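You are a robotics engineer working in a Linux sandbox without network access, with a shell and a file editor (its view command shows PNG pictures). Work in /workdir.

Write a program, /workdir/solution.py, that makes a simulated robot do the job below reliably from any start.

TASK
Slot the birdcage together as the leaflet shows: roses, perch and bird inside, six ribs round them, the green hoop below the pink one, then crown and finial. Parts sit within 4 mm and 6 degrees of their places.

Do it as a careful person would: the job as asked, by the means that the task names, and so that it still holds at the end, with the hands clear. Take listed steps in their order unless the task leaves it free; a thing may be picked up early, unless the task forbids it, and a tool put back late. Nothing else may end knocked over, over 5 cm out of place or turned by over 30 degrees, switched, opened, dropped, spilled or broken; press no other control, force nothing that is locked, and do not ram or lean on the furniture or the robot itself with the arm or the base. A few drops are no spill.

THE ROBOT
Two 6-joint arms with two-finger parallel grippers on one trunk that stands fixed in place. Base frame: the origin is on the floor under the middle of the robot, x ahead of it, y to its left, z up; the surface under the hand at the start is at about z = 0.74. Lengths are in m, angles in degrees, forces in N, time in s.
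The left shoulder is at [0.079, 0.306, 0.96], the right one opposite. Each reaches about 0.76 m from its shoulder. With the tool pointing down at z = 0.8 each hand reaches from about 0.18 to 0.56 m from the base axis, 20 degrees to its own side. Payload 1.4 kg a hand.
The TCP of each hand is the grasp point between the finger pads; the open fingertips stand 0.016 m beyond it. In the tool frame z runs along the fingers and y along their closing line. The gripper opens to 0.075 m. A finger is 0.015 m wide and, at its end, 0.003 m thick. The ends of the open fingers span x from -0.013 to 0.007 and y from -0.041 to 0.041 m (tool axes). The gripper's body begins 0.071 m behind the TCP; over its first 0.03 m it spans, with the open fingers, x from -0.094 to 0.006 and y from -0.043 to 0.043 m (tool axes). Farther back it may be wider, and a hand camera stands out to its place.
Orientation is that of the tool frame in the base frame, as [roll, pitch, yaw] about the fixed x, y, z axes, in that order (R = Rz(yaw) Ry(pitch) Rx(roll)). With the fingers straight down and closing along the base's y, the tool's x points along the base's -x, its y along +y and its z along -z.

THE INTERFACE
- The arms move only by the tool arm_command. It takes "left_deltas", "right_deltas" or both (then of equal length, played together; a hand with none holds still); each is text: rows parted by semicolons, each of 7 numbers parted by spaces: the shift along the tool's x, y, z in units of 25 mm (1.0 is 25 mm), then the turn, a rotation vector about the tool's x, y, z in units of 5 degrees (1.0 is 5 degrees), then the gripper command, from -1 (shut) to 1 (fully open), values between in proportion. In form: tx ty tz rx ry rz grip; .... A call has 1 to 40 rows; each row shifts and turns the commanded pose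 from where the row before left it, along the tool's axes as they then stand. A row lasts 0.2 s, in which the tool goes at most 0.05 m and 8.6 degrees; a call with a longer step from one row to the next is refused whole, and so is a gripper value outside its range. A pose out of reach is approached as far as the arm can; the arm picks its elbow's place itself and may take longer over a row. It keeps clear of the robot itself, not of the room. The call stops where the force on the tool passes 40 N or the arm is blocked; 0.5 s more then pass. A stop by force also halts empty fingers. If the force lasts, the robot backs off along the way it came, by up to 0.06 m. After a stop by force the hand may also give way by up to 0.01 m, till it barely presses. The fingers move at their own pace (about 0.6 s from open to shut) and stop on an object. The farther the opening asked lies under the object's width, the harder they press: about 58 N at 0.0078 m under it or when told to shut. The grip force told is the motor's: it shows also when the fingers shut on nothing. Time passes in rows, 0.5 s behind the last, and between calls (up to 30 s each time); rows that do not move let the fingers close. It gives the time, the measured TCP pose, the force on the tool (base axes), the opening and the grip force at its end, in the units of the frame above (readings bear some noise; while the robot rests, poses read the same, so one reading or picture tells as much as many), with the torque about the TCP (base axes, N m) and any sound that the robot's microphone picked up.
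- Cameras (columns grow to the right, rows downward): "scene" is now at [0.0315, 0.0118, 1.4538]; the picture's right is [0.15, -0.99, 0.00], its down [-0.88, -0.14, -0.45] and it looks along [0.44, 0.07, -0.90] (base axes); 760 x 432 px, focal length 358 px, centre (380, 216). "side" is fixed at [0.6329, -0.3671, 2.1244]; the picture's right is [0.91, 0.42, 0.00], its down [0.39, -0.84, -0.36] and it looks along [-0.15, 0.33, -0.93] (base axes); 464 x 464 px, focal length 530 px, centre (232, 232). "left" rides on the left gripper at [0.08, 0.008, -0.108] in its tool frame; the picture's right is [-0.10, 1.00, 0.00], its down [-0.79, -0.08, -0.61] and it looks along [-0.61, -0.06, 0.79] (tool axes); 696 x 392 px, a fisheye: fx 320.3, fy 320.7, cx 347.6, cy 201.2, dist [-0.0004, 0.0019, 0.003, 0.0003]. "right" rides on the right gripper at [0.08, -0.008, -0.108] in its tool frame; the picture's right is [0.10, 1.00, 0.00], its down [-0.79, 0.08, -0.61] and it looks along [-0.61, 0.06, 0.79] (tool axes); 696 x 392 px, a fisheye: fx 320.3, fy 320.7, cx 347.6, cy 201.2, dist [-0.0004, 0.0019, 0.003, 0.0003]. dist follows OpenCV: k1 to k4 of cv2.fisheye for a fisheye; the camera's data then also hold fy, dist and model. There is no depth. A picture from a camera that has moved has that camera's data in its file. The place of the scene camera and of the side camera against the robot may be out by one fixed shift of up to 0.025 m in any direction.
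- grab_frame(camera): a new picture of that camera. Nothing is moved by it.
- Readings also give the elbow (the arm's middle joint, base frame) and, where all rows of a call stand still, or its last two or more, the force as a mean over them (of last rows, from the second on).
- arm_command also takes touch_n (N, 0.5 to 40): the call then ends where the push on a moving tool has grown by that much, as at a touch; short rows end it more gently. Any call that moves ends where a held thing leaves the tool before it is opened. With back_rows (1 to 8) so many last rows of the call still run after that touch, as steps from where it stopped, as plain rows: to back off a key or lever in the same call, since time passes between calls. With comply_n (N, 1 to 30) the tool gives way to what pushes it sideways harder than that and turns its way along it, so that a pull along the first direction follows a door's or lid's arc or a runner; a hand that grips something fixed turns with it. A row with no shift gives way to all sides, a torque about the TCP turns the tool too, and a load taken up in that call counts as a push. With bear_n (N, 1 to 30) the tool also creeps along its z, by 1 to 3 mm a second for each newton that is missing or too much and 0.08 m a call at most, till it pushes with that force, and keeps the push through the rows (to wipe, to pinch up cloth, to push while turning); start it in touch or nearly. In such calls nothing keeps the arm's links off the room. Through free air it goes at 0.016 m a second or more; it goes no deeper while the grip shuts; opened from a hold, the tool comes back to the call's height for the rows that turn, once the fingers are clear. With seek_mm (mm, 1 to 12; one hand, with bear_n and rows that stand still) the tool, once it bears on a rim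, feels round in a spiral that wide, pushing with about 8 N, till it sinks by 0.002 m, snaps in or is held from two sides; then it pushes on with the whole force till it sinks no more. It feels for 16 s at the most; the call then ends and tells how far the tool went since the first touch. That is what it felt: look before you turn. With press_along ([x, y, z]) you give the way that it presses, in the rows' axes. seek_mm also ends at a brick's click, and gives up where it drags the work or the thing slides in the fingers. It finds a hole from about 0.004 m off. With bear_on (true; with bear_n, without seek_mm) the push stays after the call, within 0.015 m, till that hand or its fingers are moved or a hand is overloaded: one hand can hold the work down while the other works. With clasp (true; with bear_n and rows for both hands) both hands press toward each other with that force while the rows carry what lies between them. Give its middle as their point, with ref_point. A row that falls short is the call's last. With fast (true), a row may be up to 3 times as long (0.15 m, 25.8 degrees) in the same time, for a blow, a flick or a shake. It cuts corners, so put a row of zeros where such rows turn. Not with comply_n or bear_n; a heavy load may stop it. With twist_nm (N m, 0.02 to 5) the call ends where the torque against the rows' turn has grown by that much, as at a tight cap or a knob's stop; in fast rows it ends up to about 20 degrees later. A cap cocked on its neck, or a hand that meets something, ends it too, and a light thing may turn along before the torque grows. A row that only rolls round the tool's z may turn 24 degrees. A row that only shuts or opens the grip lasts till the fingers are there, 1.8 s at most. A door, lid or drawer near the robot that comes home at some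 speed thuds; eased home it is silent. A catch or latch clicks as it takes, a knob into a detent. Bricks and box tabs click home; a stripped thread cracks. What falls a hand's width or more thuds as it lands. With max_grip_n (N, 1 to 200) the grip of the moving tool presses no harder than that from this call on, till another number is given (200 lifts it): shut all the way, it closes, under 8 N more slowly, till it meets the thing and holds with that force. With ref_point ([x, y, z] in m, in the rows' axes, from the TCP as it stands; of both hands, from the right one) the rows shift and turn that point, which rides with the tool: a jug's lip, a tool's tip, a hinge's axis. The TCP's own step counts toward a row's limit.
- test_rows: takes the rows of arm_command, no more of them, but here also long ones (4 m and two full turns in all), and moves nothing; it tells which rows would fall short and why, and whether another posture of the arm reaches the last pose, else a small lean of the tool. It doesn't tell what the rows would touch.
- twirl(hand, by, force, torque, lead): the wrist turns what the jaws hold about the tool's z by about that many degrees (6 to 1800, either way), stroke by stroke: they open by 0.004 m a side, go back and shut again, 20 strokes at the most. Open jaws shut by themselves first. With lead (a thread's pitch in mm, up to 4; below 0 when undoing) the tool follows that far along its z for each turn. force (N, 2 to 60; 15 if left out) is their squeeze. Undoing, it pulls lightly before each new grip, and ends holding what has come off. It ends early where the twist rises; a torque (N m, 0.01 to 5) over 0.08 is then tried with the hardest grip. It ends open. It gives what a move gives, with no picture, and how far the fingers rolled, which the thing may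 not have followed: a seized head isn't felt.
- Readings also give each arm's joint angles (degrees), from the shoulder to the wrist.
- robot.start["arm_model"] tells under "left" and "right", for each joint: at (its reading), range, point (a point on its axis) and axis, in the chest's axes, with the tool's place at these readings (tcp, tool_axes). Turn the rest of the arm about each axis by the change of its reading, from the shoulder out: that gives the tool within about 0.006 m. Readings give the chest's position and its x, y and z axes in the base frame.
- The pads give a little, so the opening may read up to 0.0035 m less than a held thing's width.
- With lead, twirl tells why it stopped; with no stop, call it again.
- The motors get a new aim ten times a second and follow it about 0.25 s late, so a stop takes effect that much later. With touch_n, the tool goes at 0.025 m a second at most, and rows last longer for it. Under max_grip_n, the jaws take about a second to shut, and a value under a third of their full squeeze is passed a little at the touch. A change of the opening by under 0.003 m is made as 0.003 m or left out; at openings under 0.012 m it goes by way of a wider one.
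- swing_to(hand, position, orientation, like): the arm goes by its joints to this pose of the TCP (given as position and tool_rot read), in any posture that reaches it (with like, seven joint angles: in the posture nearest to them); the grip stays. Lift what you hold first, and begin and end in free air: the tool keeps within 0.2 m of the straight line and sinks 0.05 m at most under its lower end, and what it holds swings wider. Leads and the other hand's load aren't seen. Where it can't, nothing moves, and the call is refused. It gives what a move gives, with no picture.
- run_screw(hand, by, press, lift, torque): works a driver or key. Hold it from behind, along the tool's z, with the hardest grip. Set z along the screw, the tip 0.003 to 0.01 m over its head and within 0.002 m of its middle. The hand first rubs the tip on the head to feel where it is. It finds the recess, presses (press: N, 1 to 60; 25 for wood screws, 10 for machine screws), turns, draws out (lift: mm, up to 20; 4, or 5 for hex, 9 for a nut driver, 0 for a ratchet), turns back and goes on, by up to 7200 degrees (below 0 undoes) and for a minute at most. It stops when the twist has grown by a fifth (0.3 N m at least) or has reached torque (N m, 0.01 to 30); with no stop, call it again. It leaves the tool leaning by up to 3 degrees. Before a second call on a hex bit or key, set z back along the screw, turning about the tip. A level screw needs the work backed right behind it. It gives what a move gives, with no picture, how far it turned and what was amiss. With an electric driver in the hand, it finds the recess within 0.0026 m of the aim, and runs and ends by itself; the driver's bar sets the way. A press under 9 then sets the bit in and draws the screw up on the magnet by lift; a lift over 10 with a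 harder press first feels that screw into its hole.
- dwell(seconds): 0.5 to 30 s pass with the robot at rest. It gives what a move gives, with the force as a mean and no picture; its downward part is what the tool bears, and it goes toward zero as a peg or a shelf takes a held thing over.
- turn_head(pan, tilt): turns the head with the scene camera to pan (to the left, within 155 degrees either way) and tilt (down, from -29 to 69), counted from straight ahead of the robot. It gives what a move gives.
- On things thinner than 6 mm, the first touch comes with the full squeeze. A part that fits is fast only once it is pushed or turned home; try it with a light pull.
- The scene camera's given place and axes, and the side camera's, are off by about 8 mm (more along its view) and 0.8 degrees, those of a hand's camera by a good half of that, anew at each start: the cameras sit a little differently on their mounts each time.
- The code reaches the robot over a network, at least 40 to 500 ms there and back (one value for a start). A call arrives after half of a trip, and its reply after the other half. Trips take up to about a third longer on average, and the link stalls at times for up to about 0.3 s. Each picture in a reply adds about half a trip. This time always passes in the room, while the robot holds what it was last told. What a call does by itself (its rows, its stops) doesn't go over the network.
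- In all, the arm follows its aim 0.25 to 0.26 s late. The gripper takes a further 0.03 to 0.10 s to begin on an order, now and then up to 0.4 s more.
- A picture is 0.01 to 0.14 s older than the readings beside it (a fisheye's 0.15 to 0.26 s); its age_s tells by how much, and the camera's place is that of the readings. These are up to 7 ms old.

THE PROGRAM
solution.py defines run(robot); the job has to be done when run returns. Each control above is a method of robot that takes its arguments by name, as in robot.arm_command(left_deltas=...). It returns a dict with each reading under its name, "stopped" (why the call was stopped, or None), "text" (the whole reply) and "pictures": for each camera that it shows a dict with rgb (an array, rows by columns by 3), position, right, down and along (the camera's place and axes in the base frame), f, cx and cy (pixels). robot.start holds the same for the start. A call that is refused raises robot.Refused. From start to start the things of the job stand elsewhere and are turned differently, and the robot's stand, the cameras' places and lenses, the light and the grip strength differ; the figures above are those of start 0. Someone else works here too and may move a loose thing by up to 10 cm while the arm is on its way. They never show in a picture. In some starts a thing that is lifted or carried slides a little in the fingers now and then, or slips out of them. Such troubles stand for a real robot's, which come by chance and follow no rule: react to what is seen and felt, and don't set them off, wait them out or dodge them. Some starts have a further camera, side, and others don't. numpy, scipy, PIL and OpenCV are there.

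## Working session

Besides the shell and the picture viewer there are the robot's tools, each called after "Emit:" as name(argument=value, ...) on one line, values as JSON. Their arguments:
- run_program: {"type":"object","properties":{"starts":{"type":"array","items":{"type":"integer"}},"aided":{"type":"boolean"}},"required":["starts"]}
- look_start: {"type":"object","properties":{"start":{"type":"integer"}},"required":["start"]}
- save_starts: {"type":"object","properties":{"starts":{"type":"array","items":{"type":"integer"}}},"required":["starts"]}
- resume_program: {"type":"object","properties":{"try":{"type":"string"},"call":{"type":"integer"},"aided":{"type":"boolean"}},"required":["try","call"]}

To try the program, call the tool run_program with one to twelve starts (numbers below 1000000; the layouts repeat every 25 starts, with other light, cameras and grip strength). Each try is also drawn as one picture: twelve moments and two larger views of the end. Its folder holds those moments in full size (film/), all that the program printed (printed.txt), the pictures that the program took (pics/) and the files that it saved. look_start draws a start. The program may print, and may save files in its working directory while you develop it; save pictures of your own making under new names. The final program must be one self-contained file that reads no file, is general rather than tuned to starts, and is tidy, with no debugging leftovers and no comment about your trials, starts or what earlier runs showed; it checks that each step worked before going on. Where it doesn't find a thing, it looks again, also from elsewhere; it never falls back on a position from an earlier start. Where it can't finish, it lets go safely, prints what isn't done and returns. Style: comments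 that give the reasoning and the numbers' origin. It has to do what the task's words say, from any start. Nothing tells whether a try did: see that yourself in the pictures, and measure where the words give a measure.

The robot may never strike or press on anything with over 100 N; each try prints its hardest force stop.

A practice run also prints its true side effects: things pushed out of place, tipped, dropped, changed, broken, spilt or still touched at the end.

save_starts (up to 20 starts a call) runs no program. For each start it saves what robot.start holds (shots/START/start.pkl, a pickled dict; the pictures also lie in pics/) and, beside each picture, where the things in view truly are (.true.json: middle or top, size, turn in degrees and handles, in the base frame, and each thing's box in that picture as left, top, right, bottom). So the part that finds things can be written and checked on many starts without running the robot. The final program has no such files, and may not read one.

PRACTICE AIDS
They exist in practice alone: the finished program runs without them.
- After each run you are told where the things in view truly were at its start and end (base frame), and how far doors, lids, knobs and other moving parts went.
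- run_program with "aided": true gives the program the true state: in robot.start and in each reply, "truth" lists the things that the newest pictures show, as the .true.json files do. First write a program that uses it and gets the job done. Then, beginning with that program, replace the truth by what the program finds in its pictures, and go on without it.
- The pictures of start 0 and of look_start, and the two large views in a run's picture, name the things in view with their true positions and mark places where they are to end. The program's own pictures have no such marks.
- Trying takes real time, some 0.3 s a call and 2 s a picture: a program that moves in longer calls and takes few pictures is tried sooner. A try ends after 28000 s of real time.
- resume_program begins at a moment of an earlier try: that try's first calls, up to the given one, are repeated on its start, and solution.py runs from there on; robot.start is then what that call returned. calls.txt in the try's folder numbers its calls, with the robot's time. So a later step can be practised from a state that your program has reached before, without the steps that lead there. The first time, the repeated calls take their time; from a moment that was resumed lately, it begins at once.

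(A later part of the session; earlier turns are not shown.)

```bash
cd /workdir && cat src/l_job.py
```

```text
# ----------------------------------------------------------------------------------------------
# The job
# ----------------------------------------------------------------------------------------------

TOUCH = 10              # N; the force that the motors tell wanders by about 4
PRESENT = 0.45          # the support of an outline that is there is 0.5 to 0.9, of one that isn't under 0.3


class Part:
    """T is where it is (None if that isn't known); place is the number of the place that it fills, if any."""

    def __init__(self, kind):
        self.kind, self.solid, self.T, self.place, self.views = kind, SOLIDS[kind], None, None, []
        self.amiss = False      # it was put in, has been shut in, and no longer looks right


class Hold:
    """A part in a hand. P is its pose in the tool, rest the turn in which it lay."""

    def __init__(self, hand, part, P, grasp, width):
        self.hand, self.part, self.P, self.width = hand, part, P, width
        self.grasp_width, self.rest = grasp.width, part.T[:3, :3]
        self.support, self.plain, self.troubles = 1.0, True, 0

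    def stance(self):
        return Stance(0.0, self.hand, Grasp(inverse(self.P), max(self.grasp_width, round(self.width)), 0.0), None, None, None)


# Base frame. Parked, a hand is high and to its own side; from the lookouts the cameras cover the table between them.
PARKED = {hand: pose(tool_turn(0, 10), [290, side * 380, 1010]) for hand, side in zip(HANDS, (1, -1))}
LOOKOUTS = [(260, 180, 0, -15), (260, 400, 0, -15), (330, 60, -60, 0), (420, 330, -70, 10), (400, 250, 60, 0), (250, 0, -20, -25)]


PATIENCE = 3000         # s; three times what the job takes when all goes well


class Job:
    def __init__(self, robot):
        self.rig, self.hold = Rig(robot), None
        self.parts = [Part(kind) for kind, _ in PLACES]
        self.failed = []        # tool poses from which something didn't work
        self.audit_due = False

    # -- What stands where ---------------------------------------------------------------------

    def things(self, *but):
        if self.hold:
            self.hold.part.T = self.rig.tool(self.hold.hand) @ self.hold.P
        return [(FIXTURES, np.eye(4))] + [(p.solid, p.T) for p in self.parts if p.T is not None and p not in but]

    def wobbly(self):
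        """The parts that stand on the tips of their pegs. A touch topples them, and then they may roll off the table."""
        return [p for p in self.parts if p.kind in PEG_DEPTH and p.T is not None and p.T[2, 2] > 0.99 and p.T[2, 3] < 10]

    def room(self, *but, other_arm=None):
        halos = [(p.solid, shifted(p.T, 3 * heading(a))) for p in self.wobbly() if p not in but for a in range(0, 360, 90)]
        return Room(self.rig.board, self.things(*but) + halos, other_arm)

    def look(self, camera):
        return self.rig.look(camera, self.things())

    def filling(self, number):
        """The part that fills a place, or None."""
        return next((part for part in self.parts if number is not None and part.place == number), None)

    def target(self, number):
        """A place, set by the part that bears it where that one has play in its own seat."""
        kind, T = PLACES[number]
        bearer = self.filling(BEARER.get(kind))
        return pose(T[:3, :3], carry(bearer.T, (T - PLACES[bearer.place][1])[:3, 3])) if bearer else T

    def seated(self, number, T):
        kind, place = PLACES[number][0], self.target(number)
        apart, turned = difference(kind, place, T)
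        if kind not in PEGGED:
            return apart < 3.5 and turned < 5
        # A peg that is all the way down is in its hole, which holds it upright; only the bird can still face amiss.
        askew = abs(step_between(place, T)[5]) if kind == "bird" else 0
        return abs(T[2, 3] - place[2, 3]) < 2.8 and apart < 6 and turned < 12 and askew < 4.5

    # -- Getting about -------------------------------------------------------------------------

    def go(self, hand, goal, opening=None):
        """Takes a hand to goal if there is a way past everything as it stands. Returns whether there is."""
        rig, carried = self.rig, [self.hold.part] if self.hold and self.hold.hand == hand else []
        room = self.room(*carried, other_arm=rig.balls(OTHER[hand]))
        load = (self.hold.part.solid, self.hold.P) if carried else None
        if room.clearance(hand, goal[None], opening or rig.opening(hand), load)[0] < -2:
            return False
        if opening and room.clearance(hand, goal[None], rig.opening(hand))[0] < 3 and opening < rig.opening(hand) - 3:
            rig.set_jaws(hand, opening)
        way = find_way(room, hand, rig.tool(hand), goal, rig.opening(hand), load)
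        if way is None:
            return False
        # The arm cuts corners by up to half a row's length, so it slows down where there is little room.
        gaps = minimum_filter1d(room.clearance(hand, way, rig.opening(hand), load), 3)
        stopped = rig.follow(hand, way, pace=np.clip(1.8 * gaps, 14, 40), opening=opening)
        if stopped:
            raise Trouble("the %s hand was stopped on its way: %s" % (hand, stopped))
        return True

    def park(self, hand):
        """Returns whether the hand is out of the way."""
        goal = inverse(self.rig.board) @ PARKED[hand]
        return np.abs(step_between(self.rig.tool(hand), goal)).max() < 15 or self.go(hand, goal)

    def travel(self, hand, goal, opening=None):
        """Like go, but the other hand makes way if it is empty and has to."""
        other_is_free = not self.hold or self.hold.hand == hand
        if not (self.go(hand, goal, opening) or other_is_free and self.park(OTHER[hand]) and self.go(hand, goal, opening)):
            raise Trouble("there is no clear way for the %s hand" % hand)

    def make_room(self, hand, poses):
        """Parks the other hand if it stands near any of these poses of this one."""
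        room = Room(self.rig.board, [], self.rig.balls(OTHER[hand]))
        if room.arm_gaps(*arm_balls(hand, self.rig.board, np.array(poses), WIDEST)).min() < 25 and not self.park(OTHER[hand]):
            raise Trouble("the %s hand can't get out of the way" % OTHER[hand])

    def watch(self, hand, points, but=(), holder_poses=()):
        """Brings an empty hand to where it sees these points. Returns whether it got there."""
        rig, other = self.rig, OTHER[hand]
        poses = np.array([rig.tool(other), *holder_poses])
        centres, radii = arm_balls(other, rig.board, poses, rig.opening(other) + SPARE)
        room = self.room(other_arm=(centres.reshape(-1, 3), np.tile(radii, len(poses))))
        screens = self.things(*but) + [(gripper_solid(round(rig.opening(other))), poses[min(1, len(poses) - 1)]),
                                       (BEAM, inverse(rig.board))]
        across = points.mean(0) - carry(poses[1], MOUNT[other][:3, 3]) if len(holder_poses) else None
        goals = vantages(room, hand, rig.tool(hand), points, screens, (centres[0, radii > 20], radii[radii > 20]), across)
        return any(np.abs(step_between(rig.tool(hand), goal)).max() < 12 or self.go(hand, goal) for goal in goals[:3])

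    # -- Finding -------------------------------------------------------------------------------

    def lost(self, kind=None):
        return [p for p in self.parts if p.T is None and kind in (None, p.kind)]

    def loose(self, kind):
        return [p for p in self.parts if p.kind == kind and p.place is None and p.T is not None]

    def spot(self, views):
        """Looks for all lost parts in these views: first where they are laid out or belong, then anywhere."""
        views = [view for view in views if view.located]
        open_places = [(kind, self.target(number)) for number, (kind, _) in enumerate(PLACES) if not self.filling(number)]
        for kind, T in [*(("rib", T) for T in IN_RACK), *ON_RAILS.items(), *open_places[:1]]:
            if self.lost(kind) and all(p.T is None or difference(kind, p.T, T)[0] > 15 for p in self.parts if p.kind == kind):
                fit = fit_solid(SOLIDS[kind], T, spread_of([1, 1, 0.3], [0.7, 0.7, 1]), views, self.things(), tries=300)
                if fit.count > 40 and fit.support > PRESENT:
                    self.lost(kind)[0].T = fit.T
        # Big parts come first, so that they aren't taken for small ones of their colour.
        for kind in ("green hoop", "pink hoop", "crown", "bird", "rose", "perch", "rib", "finial"):
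            lost = self.lost(kind)
            for part, sighting in zip(lost, sightings(views, kind, self.things(), len(lost)) if lost else ()):
                part.views = sorted(views, key=lambda view: np.linalg.norm((view.T - sighting.T)[:3, 3]))
                part.T = at_rest(kind, sighting.T, part.views[0].T[:3, 3])

    def search(self, kind=None, earlier=()):
        """Looks from one place after another till all parts, or one of this kind, are found. Returns whether they are."""
        def lookouts():
            for hand in 2 * HANDS:      # one may stand in the other's way at first
                self.park(hand)
            yield [self.look(camera) for camera in (*HANDS, "scene")] + list(earlier)
            for x, y, towards, tilt in LOOKOUTS:
                views = []
                for hand, side in zip(HANDS, (1, -1)):
                    with contextlib.suppress(Trouble):
                        goal = pose(tool_turn(side * towards, tilt), [x, side * y, 990])
                        self.travel(hand, inverse(self.rig.board) @ goal, WIDEST)
                        views.append(self.look(hand))
                yield views

        missing = len(self.lost(kind))
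        for views in lookouts():
            self.spot(views)
            if len(self.lost(kind)) < (missing if kind else 1):
                return True
        return False

    def sight(self, part, views):
        """Finds the part anew in close pictures, near where it was thought to be. Returns whether it is there."""
        kind, solid, known = part.kind, part.solid, self.things(part)
        middle, large = carry(part.T, solid.middle), solid.radius > 50
        earlier = [] if large else seen_by(part.views, middle)[:1]        # a second view tells the depth
        found = fit_solid(solid, part.T, about_middle(solid, part.T, [2, 2, 0.7], 2), views + earlier, known)
        if found.support < (PRESENT if large else 0.8):
            showing = seen_by(views, middle)
            tries = [sight_at(showing + more, kind, showing[0].pixels(middle), known, [part.T])
                     for more in ([earlier, []] if earlier else [[]]) if showing]
            found = next((s for s in tries if s.score > max(CONVINCING - 0.05, tries[-1].score - 0.06)), None)
        if found is None:
            part.T = None
            self.spot(views)
            return False
        part.T, part.views = at_rest(kind, found.T, views[0].T[:3, 3]), views
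        return True

    # -- Holding -------------------------------------------------------------------------------

    def check_grip(self):
        if self.rig.opening(self.hold.hand) < self.hold.width / 2:
            raise Trouble("the %s has left the fingers" % self.hold.part.kind)

    def measure(self, *watchers):
        """Finds the held part's pose in the hand, from the hand's own camera and any watchers'. Returns the views."""
        rig, hold, part = self.rig, self.hold, self.hold.part
        self.check_grip()
        own, *others = taken = [self.look(hand) for hand in (hold.hand, *watchers)]
        others, known, screens = [view for view in others if view.located], self.things(part), taken[-1].screens
        if others and not own.located:
            # The hand's own camera has no mat in view, so the part, as the watcher sees it, tells where the hand is.
            seen = fit_solid(part.solid, part.T, rig.doubt(hold.hand, part.T[:3, 3]) + spread_of(1.5, 1), others, known)
            if seen.support > PRESENT:
                noise = spread_at(seen.covariance, seen.T[:3, :3] @ inverse(hold.P)[:3, 3]) + spread_of(1, 0.7)
                rig.correct(hold.hand, own, seen.T @ inverse(hold.P), noise)
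                screens = own.screens
            else:
                others = []
        tool = own.tool
        for view in taken:
            view.screens = screens

        def fit(pivot, mm, degrees):
            T = tool @ nudged(hold.P, np.r_[0, 0, 0, 0, pivot, 0], Z * 7)
            spread = spread_at(spread_of(mm, degrees, tool[:3, :3]), T[:3, 3] - carry(tool, Z * 7))
            return fit_solid(part.solid, T, spread, [own, *others], known)

        def merit(f):
            return f.support - 0.07 - 0.004 * min(difference(part.kind, f.T, tool @ hold.P)[1], 25)

        # Between flat pads a part can slide along them and pivot about their closing line, but hardly do more.
        loose = 0.5 if part.solid.radius > 50 else 1.0
        best = fit(0, [1.2, 0.7, 1.2], np.array([2, 3, 2]) * loose)
        if best.support < np.clip(hold.support - 0.08, 0.55, 0.7):
            wider = [fit(pivot, [4, 1, 4], np.array([5, 9, 5]) * loose) for pivot in (0, -20 * loose, 20 * loose)]
            if max(f.support for f in [best, *wider]) < PRESENT:
                wider += [fit(pivot, [5, 1, 5], [6, 9, 6]) for pivot in (-90, -65, -40, -20, 20, 40, 65, 90)]
            best = max(wider, key=merit) if max(map(merit, wider)) > best.support else best
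        if best.support > 0.3 and best.count > 30:
            hold.P, hold.support = inverse(tool) @ best.T, best.support
        part.T, hold.plain = tool @ hold.P, best.support > 0.3 or best.count < 60
        return taken

    def check_sight(self):
        if not self.hold.plain:
            raise Trouble("it can't be made out how the %s lies in the fingers" % self.hold.part.kind)

    def close_on(self, part, stance):
        """From the stand-off, goes in along the fingers and shuts them. Returns the new hold."""
        rig, hand, tool = self.rig, stance.hand, stance.tool
        rig.settle(hand, stand_off(stance), 2.0)
        if rig.move(hand, tool, pace=5, touch_n=TOUCH) and np.linalg.norm(step_between(rig.tool(hand), tool)[:3]) > 3:
            rig.shift(hand, 25 * stance.away)
            raise Trouble("the %s hand met something on its way in to the %s" % (hand, part.kind))
        rig.settle(hand, tool, 1.5, tries=2)
        # Jaws that shut fast or hard on a small round thing can shoot it across the room; under 8 N they shut slowly.
        for force in [200] if part.solid.radius > 50 else [7, 25 if part.kind == "bird" else 200]:
            rig.set_jaws(hand, 0, force)
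            width = rig.opening(hand)
            if not 0.65 * stance.grasp.width - 0.3 < width < stance.grasp.width + 6:
                rig.set_jaws(hand, stance.opening)
                rig.shift(hand, STAND_OFF * stance.away)
                raise Trouble("the fingers shut to %.0f mm on the %s" % (width, part.kind))
        # Shutting draws the part and the hand together along the closing line.
< truncated lines 262-362 >
... self.make_room(hand, poses)
        self.travel(hand, poses[-1])
        near_tip = part.solid.skin(5.0)[part.solid.skin(5.0)[:, 2] < 12]
        watched = self.watch(OTHER[hand], carry(shifted(place, Z * (entry + 2)), near_tip), [part], poses)
        watchers = [OTHER[hand]] * watched

        def tool_for(height, aside=np.zeros(3)):
            R = (place @ inverse(hold.P))[:3, :3]
            if kind in ROUND:
                R = swing((rig.tool(hand) @ hold.P)[:3, 2], Z) @ rig.tool(hand)[:3, :3]
            return pose(R, place[:3, 3] + Z * height + aside - R @ hold.P[:3, 3])

        def give_up(why):
            rig.shift(hand, Z * max(FREE[kind] - height, 1), pace=5)
            raise Trouble("the %s %s" % (kind, why))

        pushes = corrections = presses = centrings = 0
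        for _ in range(20):
            views = self.measure(*watchers)
            if bearer:
                fit = self.refit(bearer, views, [1, 1, 0.3], 1)
                bearer.T = fit.T if fit.support > PRESENT else bearer.T
                place[:3, 3] = self.target(number)[:3, 3]
            height, off = part.T[2, 3] - place[2, 3], (carry(part.T, tip) - place[:3, 3]) * [1, 1, 0]
            lean, aside = difference(kind, place, part.T)[1], heading(140.0 * pushes) * 1.2 * (pushes >= 2)
            is_in = height < entry - 3 and np.linalg.norm(off) < (6 if height < 2.5 else 4)
            if not hold.plain:
                give_up("can't be made out in the fingers")
            elif is_in and height < (2.5 if presses else 1.3):
                # The ribs have play in their slots, so what rests on them is drawn to the middle before it is let go.
                drift = (part.T - PLACES[number][1])[:3, 3] * [1, 1, 0]
                if place[2, 3] == FLOOR_TOP or kind == "bird" or centrings == 2 or np.linalg.norm(drift) < 1.4:
                    break
                centrings += 1
                rig.shift(hand, -1.2 * drift, pace=2, pressing=True)
            elif pushes + presses >= 6 or lean > 15:
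                give_up("doesn't go into its place")
            elif is_in:
                presses += 1
                rig.move(hand, tool_for(-2.5), pace=3, touch_n=2 * TOUCH, pressing=True)
            elif not self.has_room(np.array([tool_for(0), tool_for(entry + 2.5)])):
                give_up("has turned too far in the fingers")
            elif entry + 0.5 < height < entry + 5.5 and lean < 4 and np.linalg.norm(off - aside) < 1.0 + 0.3 * corrections:
                pushes, corrections = pushes + 1, 0
                self.push(height)
            else:
                corrections += 1
                if height < entry + 0.5:
                    rig.shift(hand, Z * (entry + 3 - height), pace=4)
                goal = tool_for(entry + 2.5, aside)
                if rig.move(hand, goal, pace=5 if height < entry + 20 else 10, touch_n=1.5 * TOUCH) is None:
                    rig.settle(hand, goal, 0.6, carry(hold.P, tip), 2)
        else:
            give_up("doesn't come to stand over its place")
        self.let_go(stance)
        views = [self.look(camera) for camera in (hand, *watchers)]
        if difference(kind, place, self.target(number))[1] < 5:
            self.verify(part, number, views)
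        else:
            part.T = self.refit(part, views, 2, 2).T        # the bird was put in facing elsewhere, to be turned next

    def has_room(self, tools):
        hand = self.hold.hand
        return (joints_for(hand, self.rig.board @ tools)[1].min() > 0
                and self.room(self.hold.part).clearance(hand, tools, self.hold.width + 4).min() > -1)

    def refit(self, part, views, mm, degrees):
        return fit_solid(part.solid, part.T, spread_of(mm, degrees), [view for view in views if view.located], self.things(part))

    def verify(self, part, number, views):
        fit = self.refit(part, views, 2, 2)
        if fit.support < 0.3:
            part.T = None
            raise Trouble("the %s is not to be seen in its place" % part.kind)
        part.T = fit.T
        if not self.seated(number, part.T):
            raise Trouble("the %s sits %.0f mm and %.0f degrees off its place"
                          % (part.kind, *difference(part.kind, self.target(number), part.T)))
        part.place = number
        self.audit_due |= number in (4, len(PLACES) - 1)      # before the ribs shut the inside in, and at the end

    def audit(self):
        """Looks over all that is in. What has been knocked out counts as loose again, unless it can't be got at."""
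        placed, self.audit_due = sorted((p for p in self.parts if p.place is not None), key=lambda p: p.place), False
        if placed:
            points = np.vstack([carry(part.T, part.solid.skin(5.0)[::8]) for part in placed])
            views = [self.look(hand) for hand in HANDS if self.watch(hand, points, placed)]
            for part in placed:
                fit = self.refit(part, views, 1.5, [2, 2, 8 if part.kind == "bird" else 2])
                if fit.count > 60:
                    part.amiss = fit.support < 0.3 or not self.seated(part.place, fit.T)
                    part.T = fit.T if fit.support > PRESENT else part.T
                    if part.amiss and not self.filling(SHUT_IN_BY.get(part.kind)):
                        print("The %s is out of its place again." % part.kind)
                        part.T, part.place, part.amiss = part.T if fit.support > 0.3 else None, None, False

    # -- Deciding what to do next --------------------------------------------------------------

    def grudge(self, stance):
        return 2 * sum(near_any(np.array(self.failed).reshape(-1, 4, 4), stance.tool, 20, 20))

    def picks(self, part):
        """The stances for picking a part up. Those that failed before, and those blinded by the beam, come later."""
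        room, middle, beam = self.room(part), carry(part.T, part.solid.middle), [(BEAM, inverse(self.rig.board))]

        def cost(stance):
            blind = not in_sight(carry(stand_off(stance), MOUNT[stance.hand][:3, 3]), middle[None], beam, ((), ()))[0]
            return stance.cost + 2 * blind + self.grudge(stance)

        # Where room is short, a narrow margin has to do, or a hold 2 mm higher up.
        found = next(filter(None, (either_hand(room, part.kind, shifted(part.T, Z * up), PICK_LIFT, GRASPS[part.kind], margin)
                                   for up, margin in ((0, 0.7), (0, 0.3), (2, 0.3), (2, 0.0)))), [])
        return sorted((s._replace(cost=cost(s)) for s in found), key=lambda s: s.cost)

    def placings(self, number, room, grasps, margins=(1.0, 0.4), any_way=False):
        """The stances for filling a place. A firm hold counts most here, and a camera below the fingers sees a peg best.

        With any_way the bird may go in facing elsewhere: once it stands, it can be taken better and turned."""
        kind, place = PLACES[number][0], self.target(number)
        turns = twins("rose" if any_way and kind == "bird" else kind)

        def cost(stance):
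            turned = difference(kind, place, stance.tool @ inverse(stance.grasp.G))[1] if any_way else 0
            return (stance.cost + 0.4 * stance.grasp.cost ** 2 + max(stance.tool[2, 0] + 0.6, 0) + self.grudge(stance)
                    + (turned > 5) * (3 + turned / 45))

        found = next(filter(None, (either_hand(room, kind, place, FREE[kind], grasps, margin, turns) for margin in margins)), [])
        eyes = moved(np.reshape([s.tool @ MOUNT[s.hand] for s in found], (-1, 4, 4)), Z * ENTRY[kind])
        return sorted((s._replace(cost=cost(s) + blind) for s, blind in zip(found, blindness(eyes, place[:3, 3]))),
                      key=lambda s: s.cost)

    def in_the_way(self, part):
        """A wobbly part that this one would touch as it is lifted, or None."""
        swept = cKDTree(np.vstack([carry(part.T, part.solid.skin()) + Z * up for up in range(0, PICK_LIFT, 5)]))
        return next((other for other in self.wobbly() if part not in self.wobbly()
                     and swept.query(carry(other.T, other.solid.skin()))[0].min() < 5), None)

    def plan_pick(self, number):
        """Which loose part to take for a place, and from which stance."""
        kind = PLACES[number][0]
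        loose = sorted(self.loose(kind), key=lambda p: np.hypot(*p.T[:2, 3]))
        for other in filter(None, map(self.in_the_way, loose)):
            for stance in self.picks(other)[:1]:
                return other, stance
        placings = self.placings(number, self.room(*filter(self.in_cage, loose)), GRASPS[kind])
        # A rib that isn't in the rack may be in the way, so it comes first. The rack's near end is kept for the ribs
        # that the right hand can take straight to their slots; those that change hands come from its far end.
        choice = [p for p in loose if not in_box(p.T[:3, 3], RACK)] or loose[::max(len(loose) - 1, 1)]
        choice = [(part, picks) for part in choice for picks in [self.picks(part)] if picks]
        if not choice:
            raise Trouble("neither hand can get at the %s" % kind)
        plans = [(*direct, part) for part, picks in choice for direct in [direct_pick(picks, placings)] if direct]
        if min((plan[0] for plan in plans), default=99) > 9:
            (part, picks), room = choice[-1], self.room(choice[-1][0])
            if kind == "bird":
                grasps = [s.grasp for s in best_of_each(picks).values()][:60]
                ways = [direct_pick(picks, self.placings(number, room, grasps, any_way=True))]
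            else:
                ways = [find_relay(room, kind, picks, placings, [part.T[:3, :3]])] if kind in ROUND else []
            ways += [find_meeting(room, kind, picks, placings, self.failed)] if kind not in ("rose", "finial") else []
            plans += [(way[0] + 2, way[1], part) for way in ways if way] + [(99, picks[0], part)]
        _, stance, part = min(plans, key=lambda plan: plan[0])
        return part, stance

    @contextlib.contextmanager
    def remembering(self, tool):
        """Trouble in here counts against this pose of the tool in later plans."""
        try:
            yield
        except Trouble:
            self.failed.append(tool)
            raise

    def fetch(self, number):
        for part in self.loose(PLACES[number][0]):
            if self.seated(number, part.T):
                # It has dropped into its place by itself.
                skin = carry(part.T, part.solid.skin(5.0))
                return self.verify(part, number, [self.look(hand) for hand in HANDS if self.watch(hand, skin, [part])])
        part, stance = self.plan_pick(number)
        with self.remembering(stance.tool):
            self.pick(part, stance)

    def pass_on(self, number):
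        """Takes the held part one step on: into its place if this hold serves there, else towards a hold that does."""
        hold, kind = self.hold, self.hold.part.kind
        if hold.troubles:
            self.measure()
        if hold.troubles >= 4:
            return self.put_down()
        room, held = self.room(hold.part), hold.stance()
        if kind == PLACES[number][0]:
            for stance in self.placings(number, room, [held.grasp], [0.4], any_way=True):
                if stance.hand == hold.hand:
                    with self.remembering(stance.tool):
                        return self.insert(number, stance)
        else:
            number = [kind for kind, _ in PLACES].index(kind)       # it was only in the way, and is set aside
        placings = self.placings(number, room, GRASPS[kind])
        relay = find_relay(room, kind, [held], placings, [hold.rest], 0.4) if kind in ROUND else None
        if relay:
            return self.set_down(relay.stance)
        meeting = (find_meeting(room, kind, [held], placings, self.failed)
                   or find_meeting(room, kind, [held], go_betweens(kind, held, placings), self.failed))
        if not meeting:
            return self.put_down()
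        with self.remembering(meeting.giver_tool):
            self.hand_over(meeting)

    def put_down(self):
        hold = self.hold
        stance = find_put_down(self.room(hold.part), hold.hand, hold.part.kind, hold.P, min(hold.width + SPARE, WIDEST))
        if stance is None:
            raise Trouble("there is nowhere to put the %s down" % hold.part.kind)
        self.set_down(stance)

    def regain(self):
        """After trouble: finds out whether the part is still in the hand."""
        self.audit_due = True
        if self.hold:
            self.hold.troubles += 1
            try:
                self.check_grip()
            except Trouble:
                hand, self.hold.part.T, self.hold = self.hold.hand, None, None
                self.rig.set_jaws(hand, 20)

    def assemble(self):
        """Works at the first empty place, one step at a time, till all are filled or one can't be."""
        steps, vain_searches = collections.Counter(), collections.Counter()
        while self.rig.reply["clock"] < PATIENCE:
            number = next((n for n in range(len(PLACES)) if not self.filling(n)), None)
            kind = None if number is None else PLACES[number][0]
            steps[number] += 1
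            try:
                if steps[number] > 30:
                    return
                elif self.hold:
                    self.pass_on(number)
                elif kind and self.lost(kind) and vain_searches[kind] < (1 if self.loose(kind) else 3):
                    vain_searches[kind] += not self.search(kind)
                elif self.audit_due:
                    self.audit()
                elif self.loose(kind):
                    self.fetch(number)
                else:
                    return
            except (Trouble, self.rig.robot.Refused, np.linalg.LinAlgError) as trouble:
                print("Trying again, as", trouble)
                self.regain()

    def finish(self):
        """Leaves both hands empty and clear of the work."""
        with contextlib.suppress(Trouble):
            if self.hold:
                self.put_down()
        if self.hold:
            # There is no planned spot for it, so it is lowered till it touches and left there.
            hand = self.hold.hand
            self.rig.shift(hand, -Z * self.hold.part.T[2, 3], pace=5, touch_n=TOUCH / 2, pressing=True)
            with contextlib.suppress(Trouble):
                self.let_go(Stance(0, hand, None, None, min(self.hold.width + SPARE, WIDEST), -self.rig.tool(hand)[:3, 2]))
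        for hand in 2 * HANDS:
            with contextlib.suppress(Trouble):
                self.park(hand)


def run(robot):
    job = Job(robot)
    with contextlib.suppress(Trouble):
        job.search(earlier=job.rig.first_views)
    job.assemble()
    job.finish()
    missing = [kind for number, (kind, _) in enumerate(PLACES) if not job.filling(number) or job.filling(number).amiss]
    print("Not in place: " + ", ".join(missing) if missing else "The birdcage is together.")
```

```bash
cd /workdir && sed -n 255,370p src/l_job.py
```

```text
            rig.set_jaws(hand, 0, force)
            width = rig.opening(hand)
            if not 0.65 * stance.grasp.width - 0.3 < width < stance.grasp.width + 6:
                rig.set_jaws(hand, stance.opening)
                rig.shift(hand, STAND_OFF * stance.away)
                raise Trouble("the fingers shut to %.0f mm on the %s" % (width, part.kind))
        # Shutting draws the part and the hand together along the closing line.
        P = inverse(rig.tool(hand)) @ part.T
        off = (P @ inverse(inverse(tool) @ part.T))[1, 3]
        return Hold(hand, part, shifted(P, -Y * off), stance.grasp, width)

    def pick(self, part, stance):
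        """Returns without the part if it turns out to lie otherwise than was planned for."""
        rig, hand, planned = self.rig, stance.hand, part.T
        self.make_room(hand, [stance.tool, stand_off(stance)])
        self.travel(hand, stand_off(stance), stance.opening)
        views, skin = [self.look(hand)], carry(planned, part.solid.skin(5.0))
        if unhidden(views[0], skin, views[0].screens).mean() < (0.15 if part.solid.radius > 50 else 0.6):
            views[:0] = [self.look(OTHER[hand])] if self.watch(OTHER[hand], skin, [part], [rig.tool(hand), stance.tool]) else []
        if not self.sight(part, views):
            raise Trouble("the %s is no longer where it was" % part.kind)
        apart, turned = difference(part.kind, planned, part.T)
        if apart > 7 or turned > 12:
            return
        # The hand follows the part's shift and its turn about the vertical; a fitted lean is too unsure to follow.
        twin = min(twins(part.kind), key=lambda t: np.linalg.norm(step_between(planned, part.T @ t)[3:]))
        part.T, pads = part.T @ twin, carry(stance.tool, Z * 7)
        step = np.r_[carry(part.T @ inverse(planned), pads) - pads, 0, 0, step_between(planned, part.T)[5]]
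        tool = nudged(stance.tool, step, pads)
        tools = moved([tool] * 4, np.outer(range(4), Z))
        gaps = self.room(part).clearance(hand, tools, stance.opening)
        if gaps.max() < 0.5:
            raise Trouble("the fingers have no room at the %s" % part.kind)
        tool = tools[np.argmax(gaps > min(2.0, gaps.max() - 0.3))]
        self.hold, part.place, part.views = self.close_on(part, stance._replace(tool=tool)), None, []
        if rig.shift(hand, Z * max(PICK_LIFT, FREE[part.kind] if self.in_cage(part) else 0), pace=8):
            raise Trouble("the %s could not be lifted" % part.kind)
        self.measure()

    @staticmethod
    def in_cage(part):
        return np.hypot(*part.T[:2, 3]) < SLOT_RADIUS + 10 and part.T[2, 2] > 0.9

    def let_go(self, stance):
        hand, self.hold.part.T = self.hold.hand, self.rig.tool(self.hold.hand) @ self.hold.P
        self.rig.set_jaws(hand, stance.opening)
        self.hold = None
        if self.rig.shift(hand, STAND_OFF * stance.away, pace=10):
            raise Trouble("the %s hand was stopped as it backed off" % hand)

    def hand_over(self, meeting):
        rig, hold, taker = self.rig, self.hold, meeting.taker
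        part, grasp_pose = hold.part, inverse(meeting.giver_tool @ hold.P) @ taker.tool
        self.make_room(hold.hand, [meeting.giver_tool])
        self.travel(hold.hand, meeting.giver_tool)
        self.travel(taker.hand, stand_off(taker), taker.opening)
        planned = hold.P
        view = self.measure(taker.hand)[1]
        self.check_sight()
        if np.linalg.norm(carry(hold.P @ grasp_pose, Z * 7) - carry(planned @ grasp_pose, Z * 7)) > 6:
            return
        # What counts is where the part is as the taker sees it, whatever is amiss with either arm's place.
        fit = fit_solid(part.solid, part.T, about_middle(part.solid, part.T, 2.5, 1), [view], self.things(part))
        part.T = fit.T if fit.support > PRESENT else part.T
        new_hold = self.close_on(part, taker._replace(tool=part.T @ grasp_pose))
        new_hold.rest = hold.rest
        rig.set_jaws(hold.hand, min(hold.width + SPARE, WIDEST))
        self.hold = new_hold
        if rig.shift(hold.hand, -STAND_OFF * rig.tool(hold.hand)[:3, 2], pace=10):
            raise Trouble("the %s hand was stopped as it backed off" % hold.hand)
        self.measure(hold.hand)
        self.park(hold.hand)

    def set_down(self, stance):
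        hand, part = stance.hand, self.hold.part
        self.make_room(hand, [stance.tool, stand_off(stance)])
        self.travel(hand, shifted(stance.tool, Z * 15))
        self.measure()
        self.rig.shift(hand, -Z * (carry(part.T, part.solid.all_corners)[:, 2].min() + 0.5), pace=3, touch_n=TOUCH, pressing=True)
        self.let_go(stance)
        self.sight(part, [self.look(hand)])

    # -- Putting in ----------------------------------------------------------------------------

    def push(self, height):
        """Lowers the held part from this height over its place, and on home if the readings say that it has gone in.

        The arm strays by a millimetre as it sets off, and a peg sticks on a rim from that far off. So the hand goes
        6 mm in, which is 3 N on a peg that has stuck, and stirs; if it is still too high it stirs wider, and further
        back, since a stuck peg skates the way that the fingers point."""
        rig, hand, kind = self.rig, self.hold.hand, self.hold.part.kind
        down = height - ENTRY[kind] + 6
        level, back = rig.reading(hand)[2, 3] - down, -2 * rig.tool(hand)[:3, 2] * [1, 1, 0]
        for to, aside, radius in ((-Z * down, 0, 2.5), (0 * Z, back, 4.5)):
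            rig.shift(hand, to, *(to + aside + radius * heading(np.arange(0, 361, 45))), to, pace=2.5, pressing=True)
            if rig.reading(hand)[2, 3] < level + 2.5:
                # A hoop that catches on a rib tilts in the fingers unfelt, so it is looked at before it goes far.
                rig.shift(hand, -Z * min(height - down + 2.5, 20 if kind in PEGGED else 7), pace=3, pressing=True)
                return

    def insert(self, number, stance):
        """Lowers the held part into its place, measuring before and after each push, and lets go once it is home."""
        rig, hold, hand = self.rig, self.hold, stance.hand
        part, kind, place = hold.part, hold.part.kind, stance.tool @ inverse(stance.grasp.G)
        entry, bearer = ENTRY[kind], self.filling(BEARER.get(kind))
        tip = -Z * entry * (kind in PEGGED)
        poses = [shifted(stance.tool, Z * (entry + 2)), stance.tool, stand_off(stance), shifted(stance.tool, Z * FREE[kind])]
        self.make_room(hand, poses)
        self.travel(hand, poses[-1])
        near_tip = part.solid.skin(5.0)[part.solid.skin(5.0)[:, 2] < 12]
        watched = self.watch(OTHER[hand], carry(shifted(place, Z * (entry + 2)), near_tip), [part], poses)
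        watchers = [OTHER[hand]] * watched

        def tool_for(height, aside=np.zeros(3)):
            R = (place @ inverse(hold.P))[:3, :3]
            if kind in ROUND:
```

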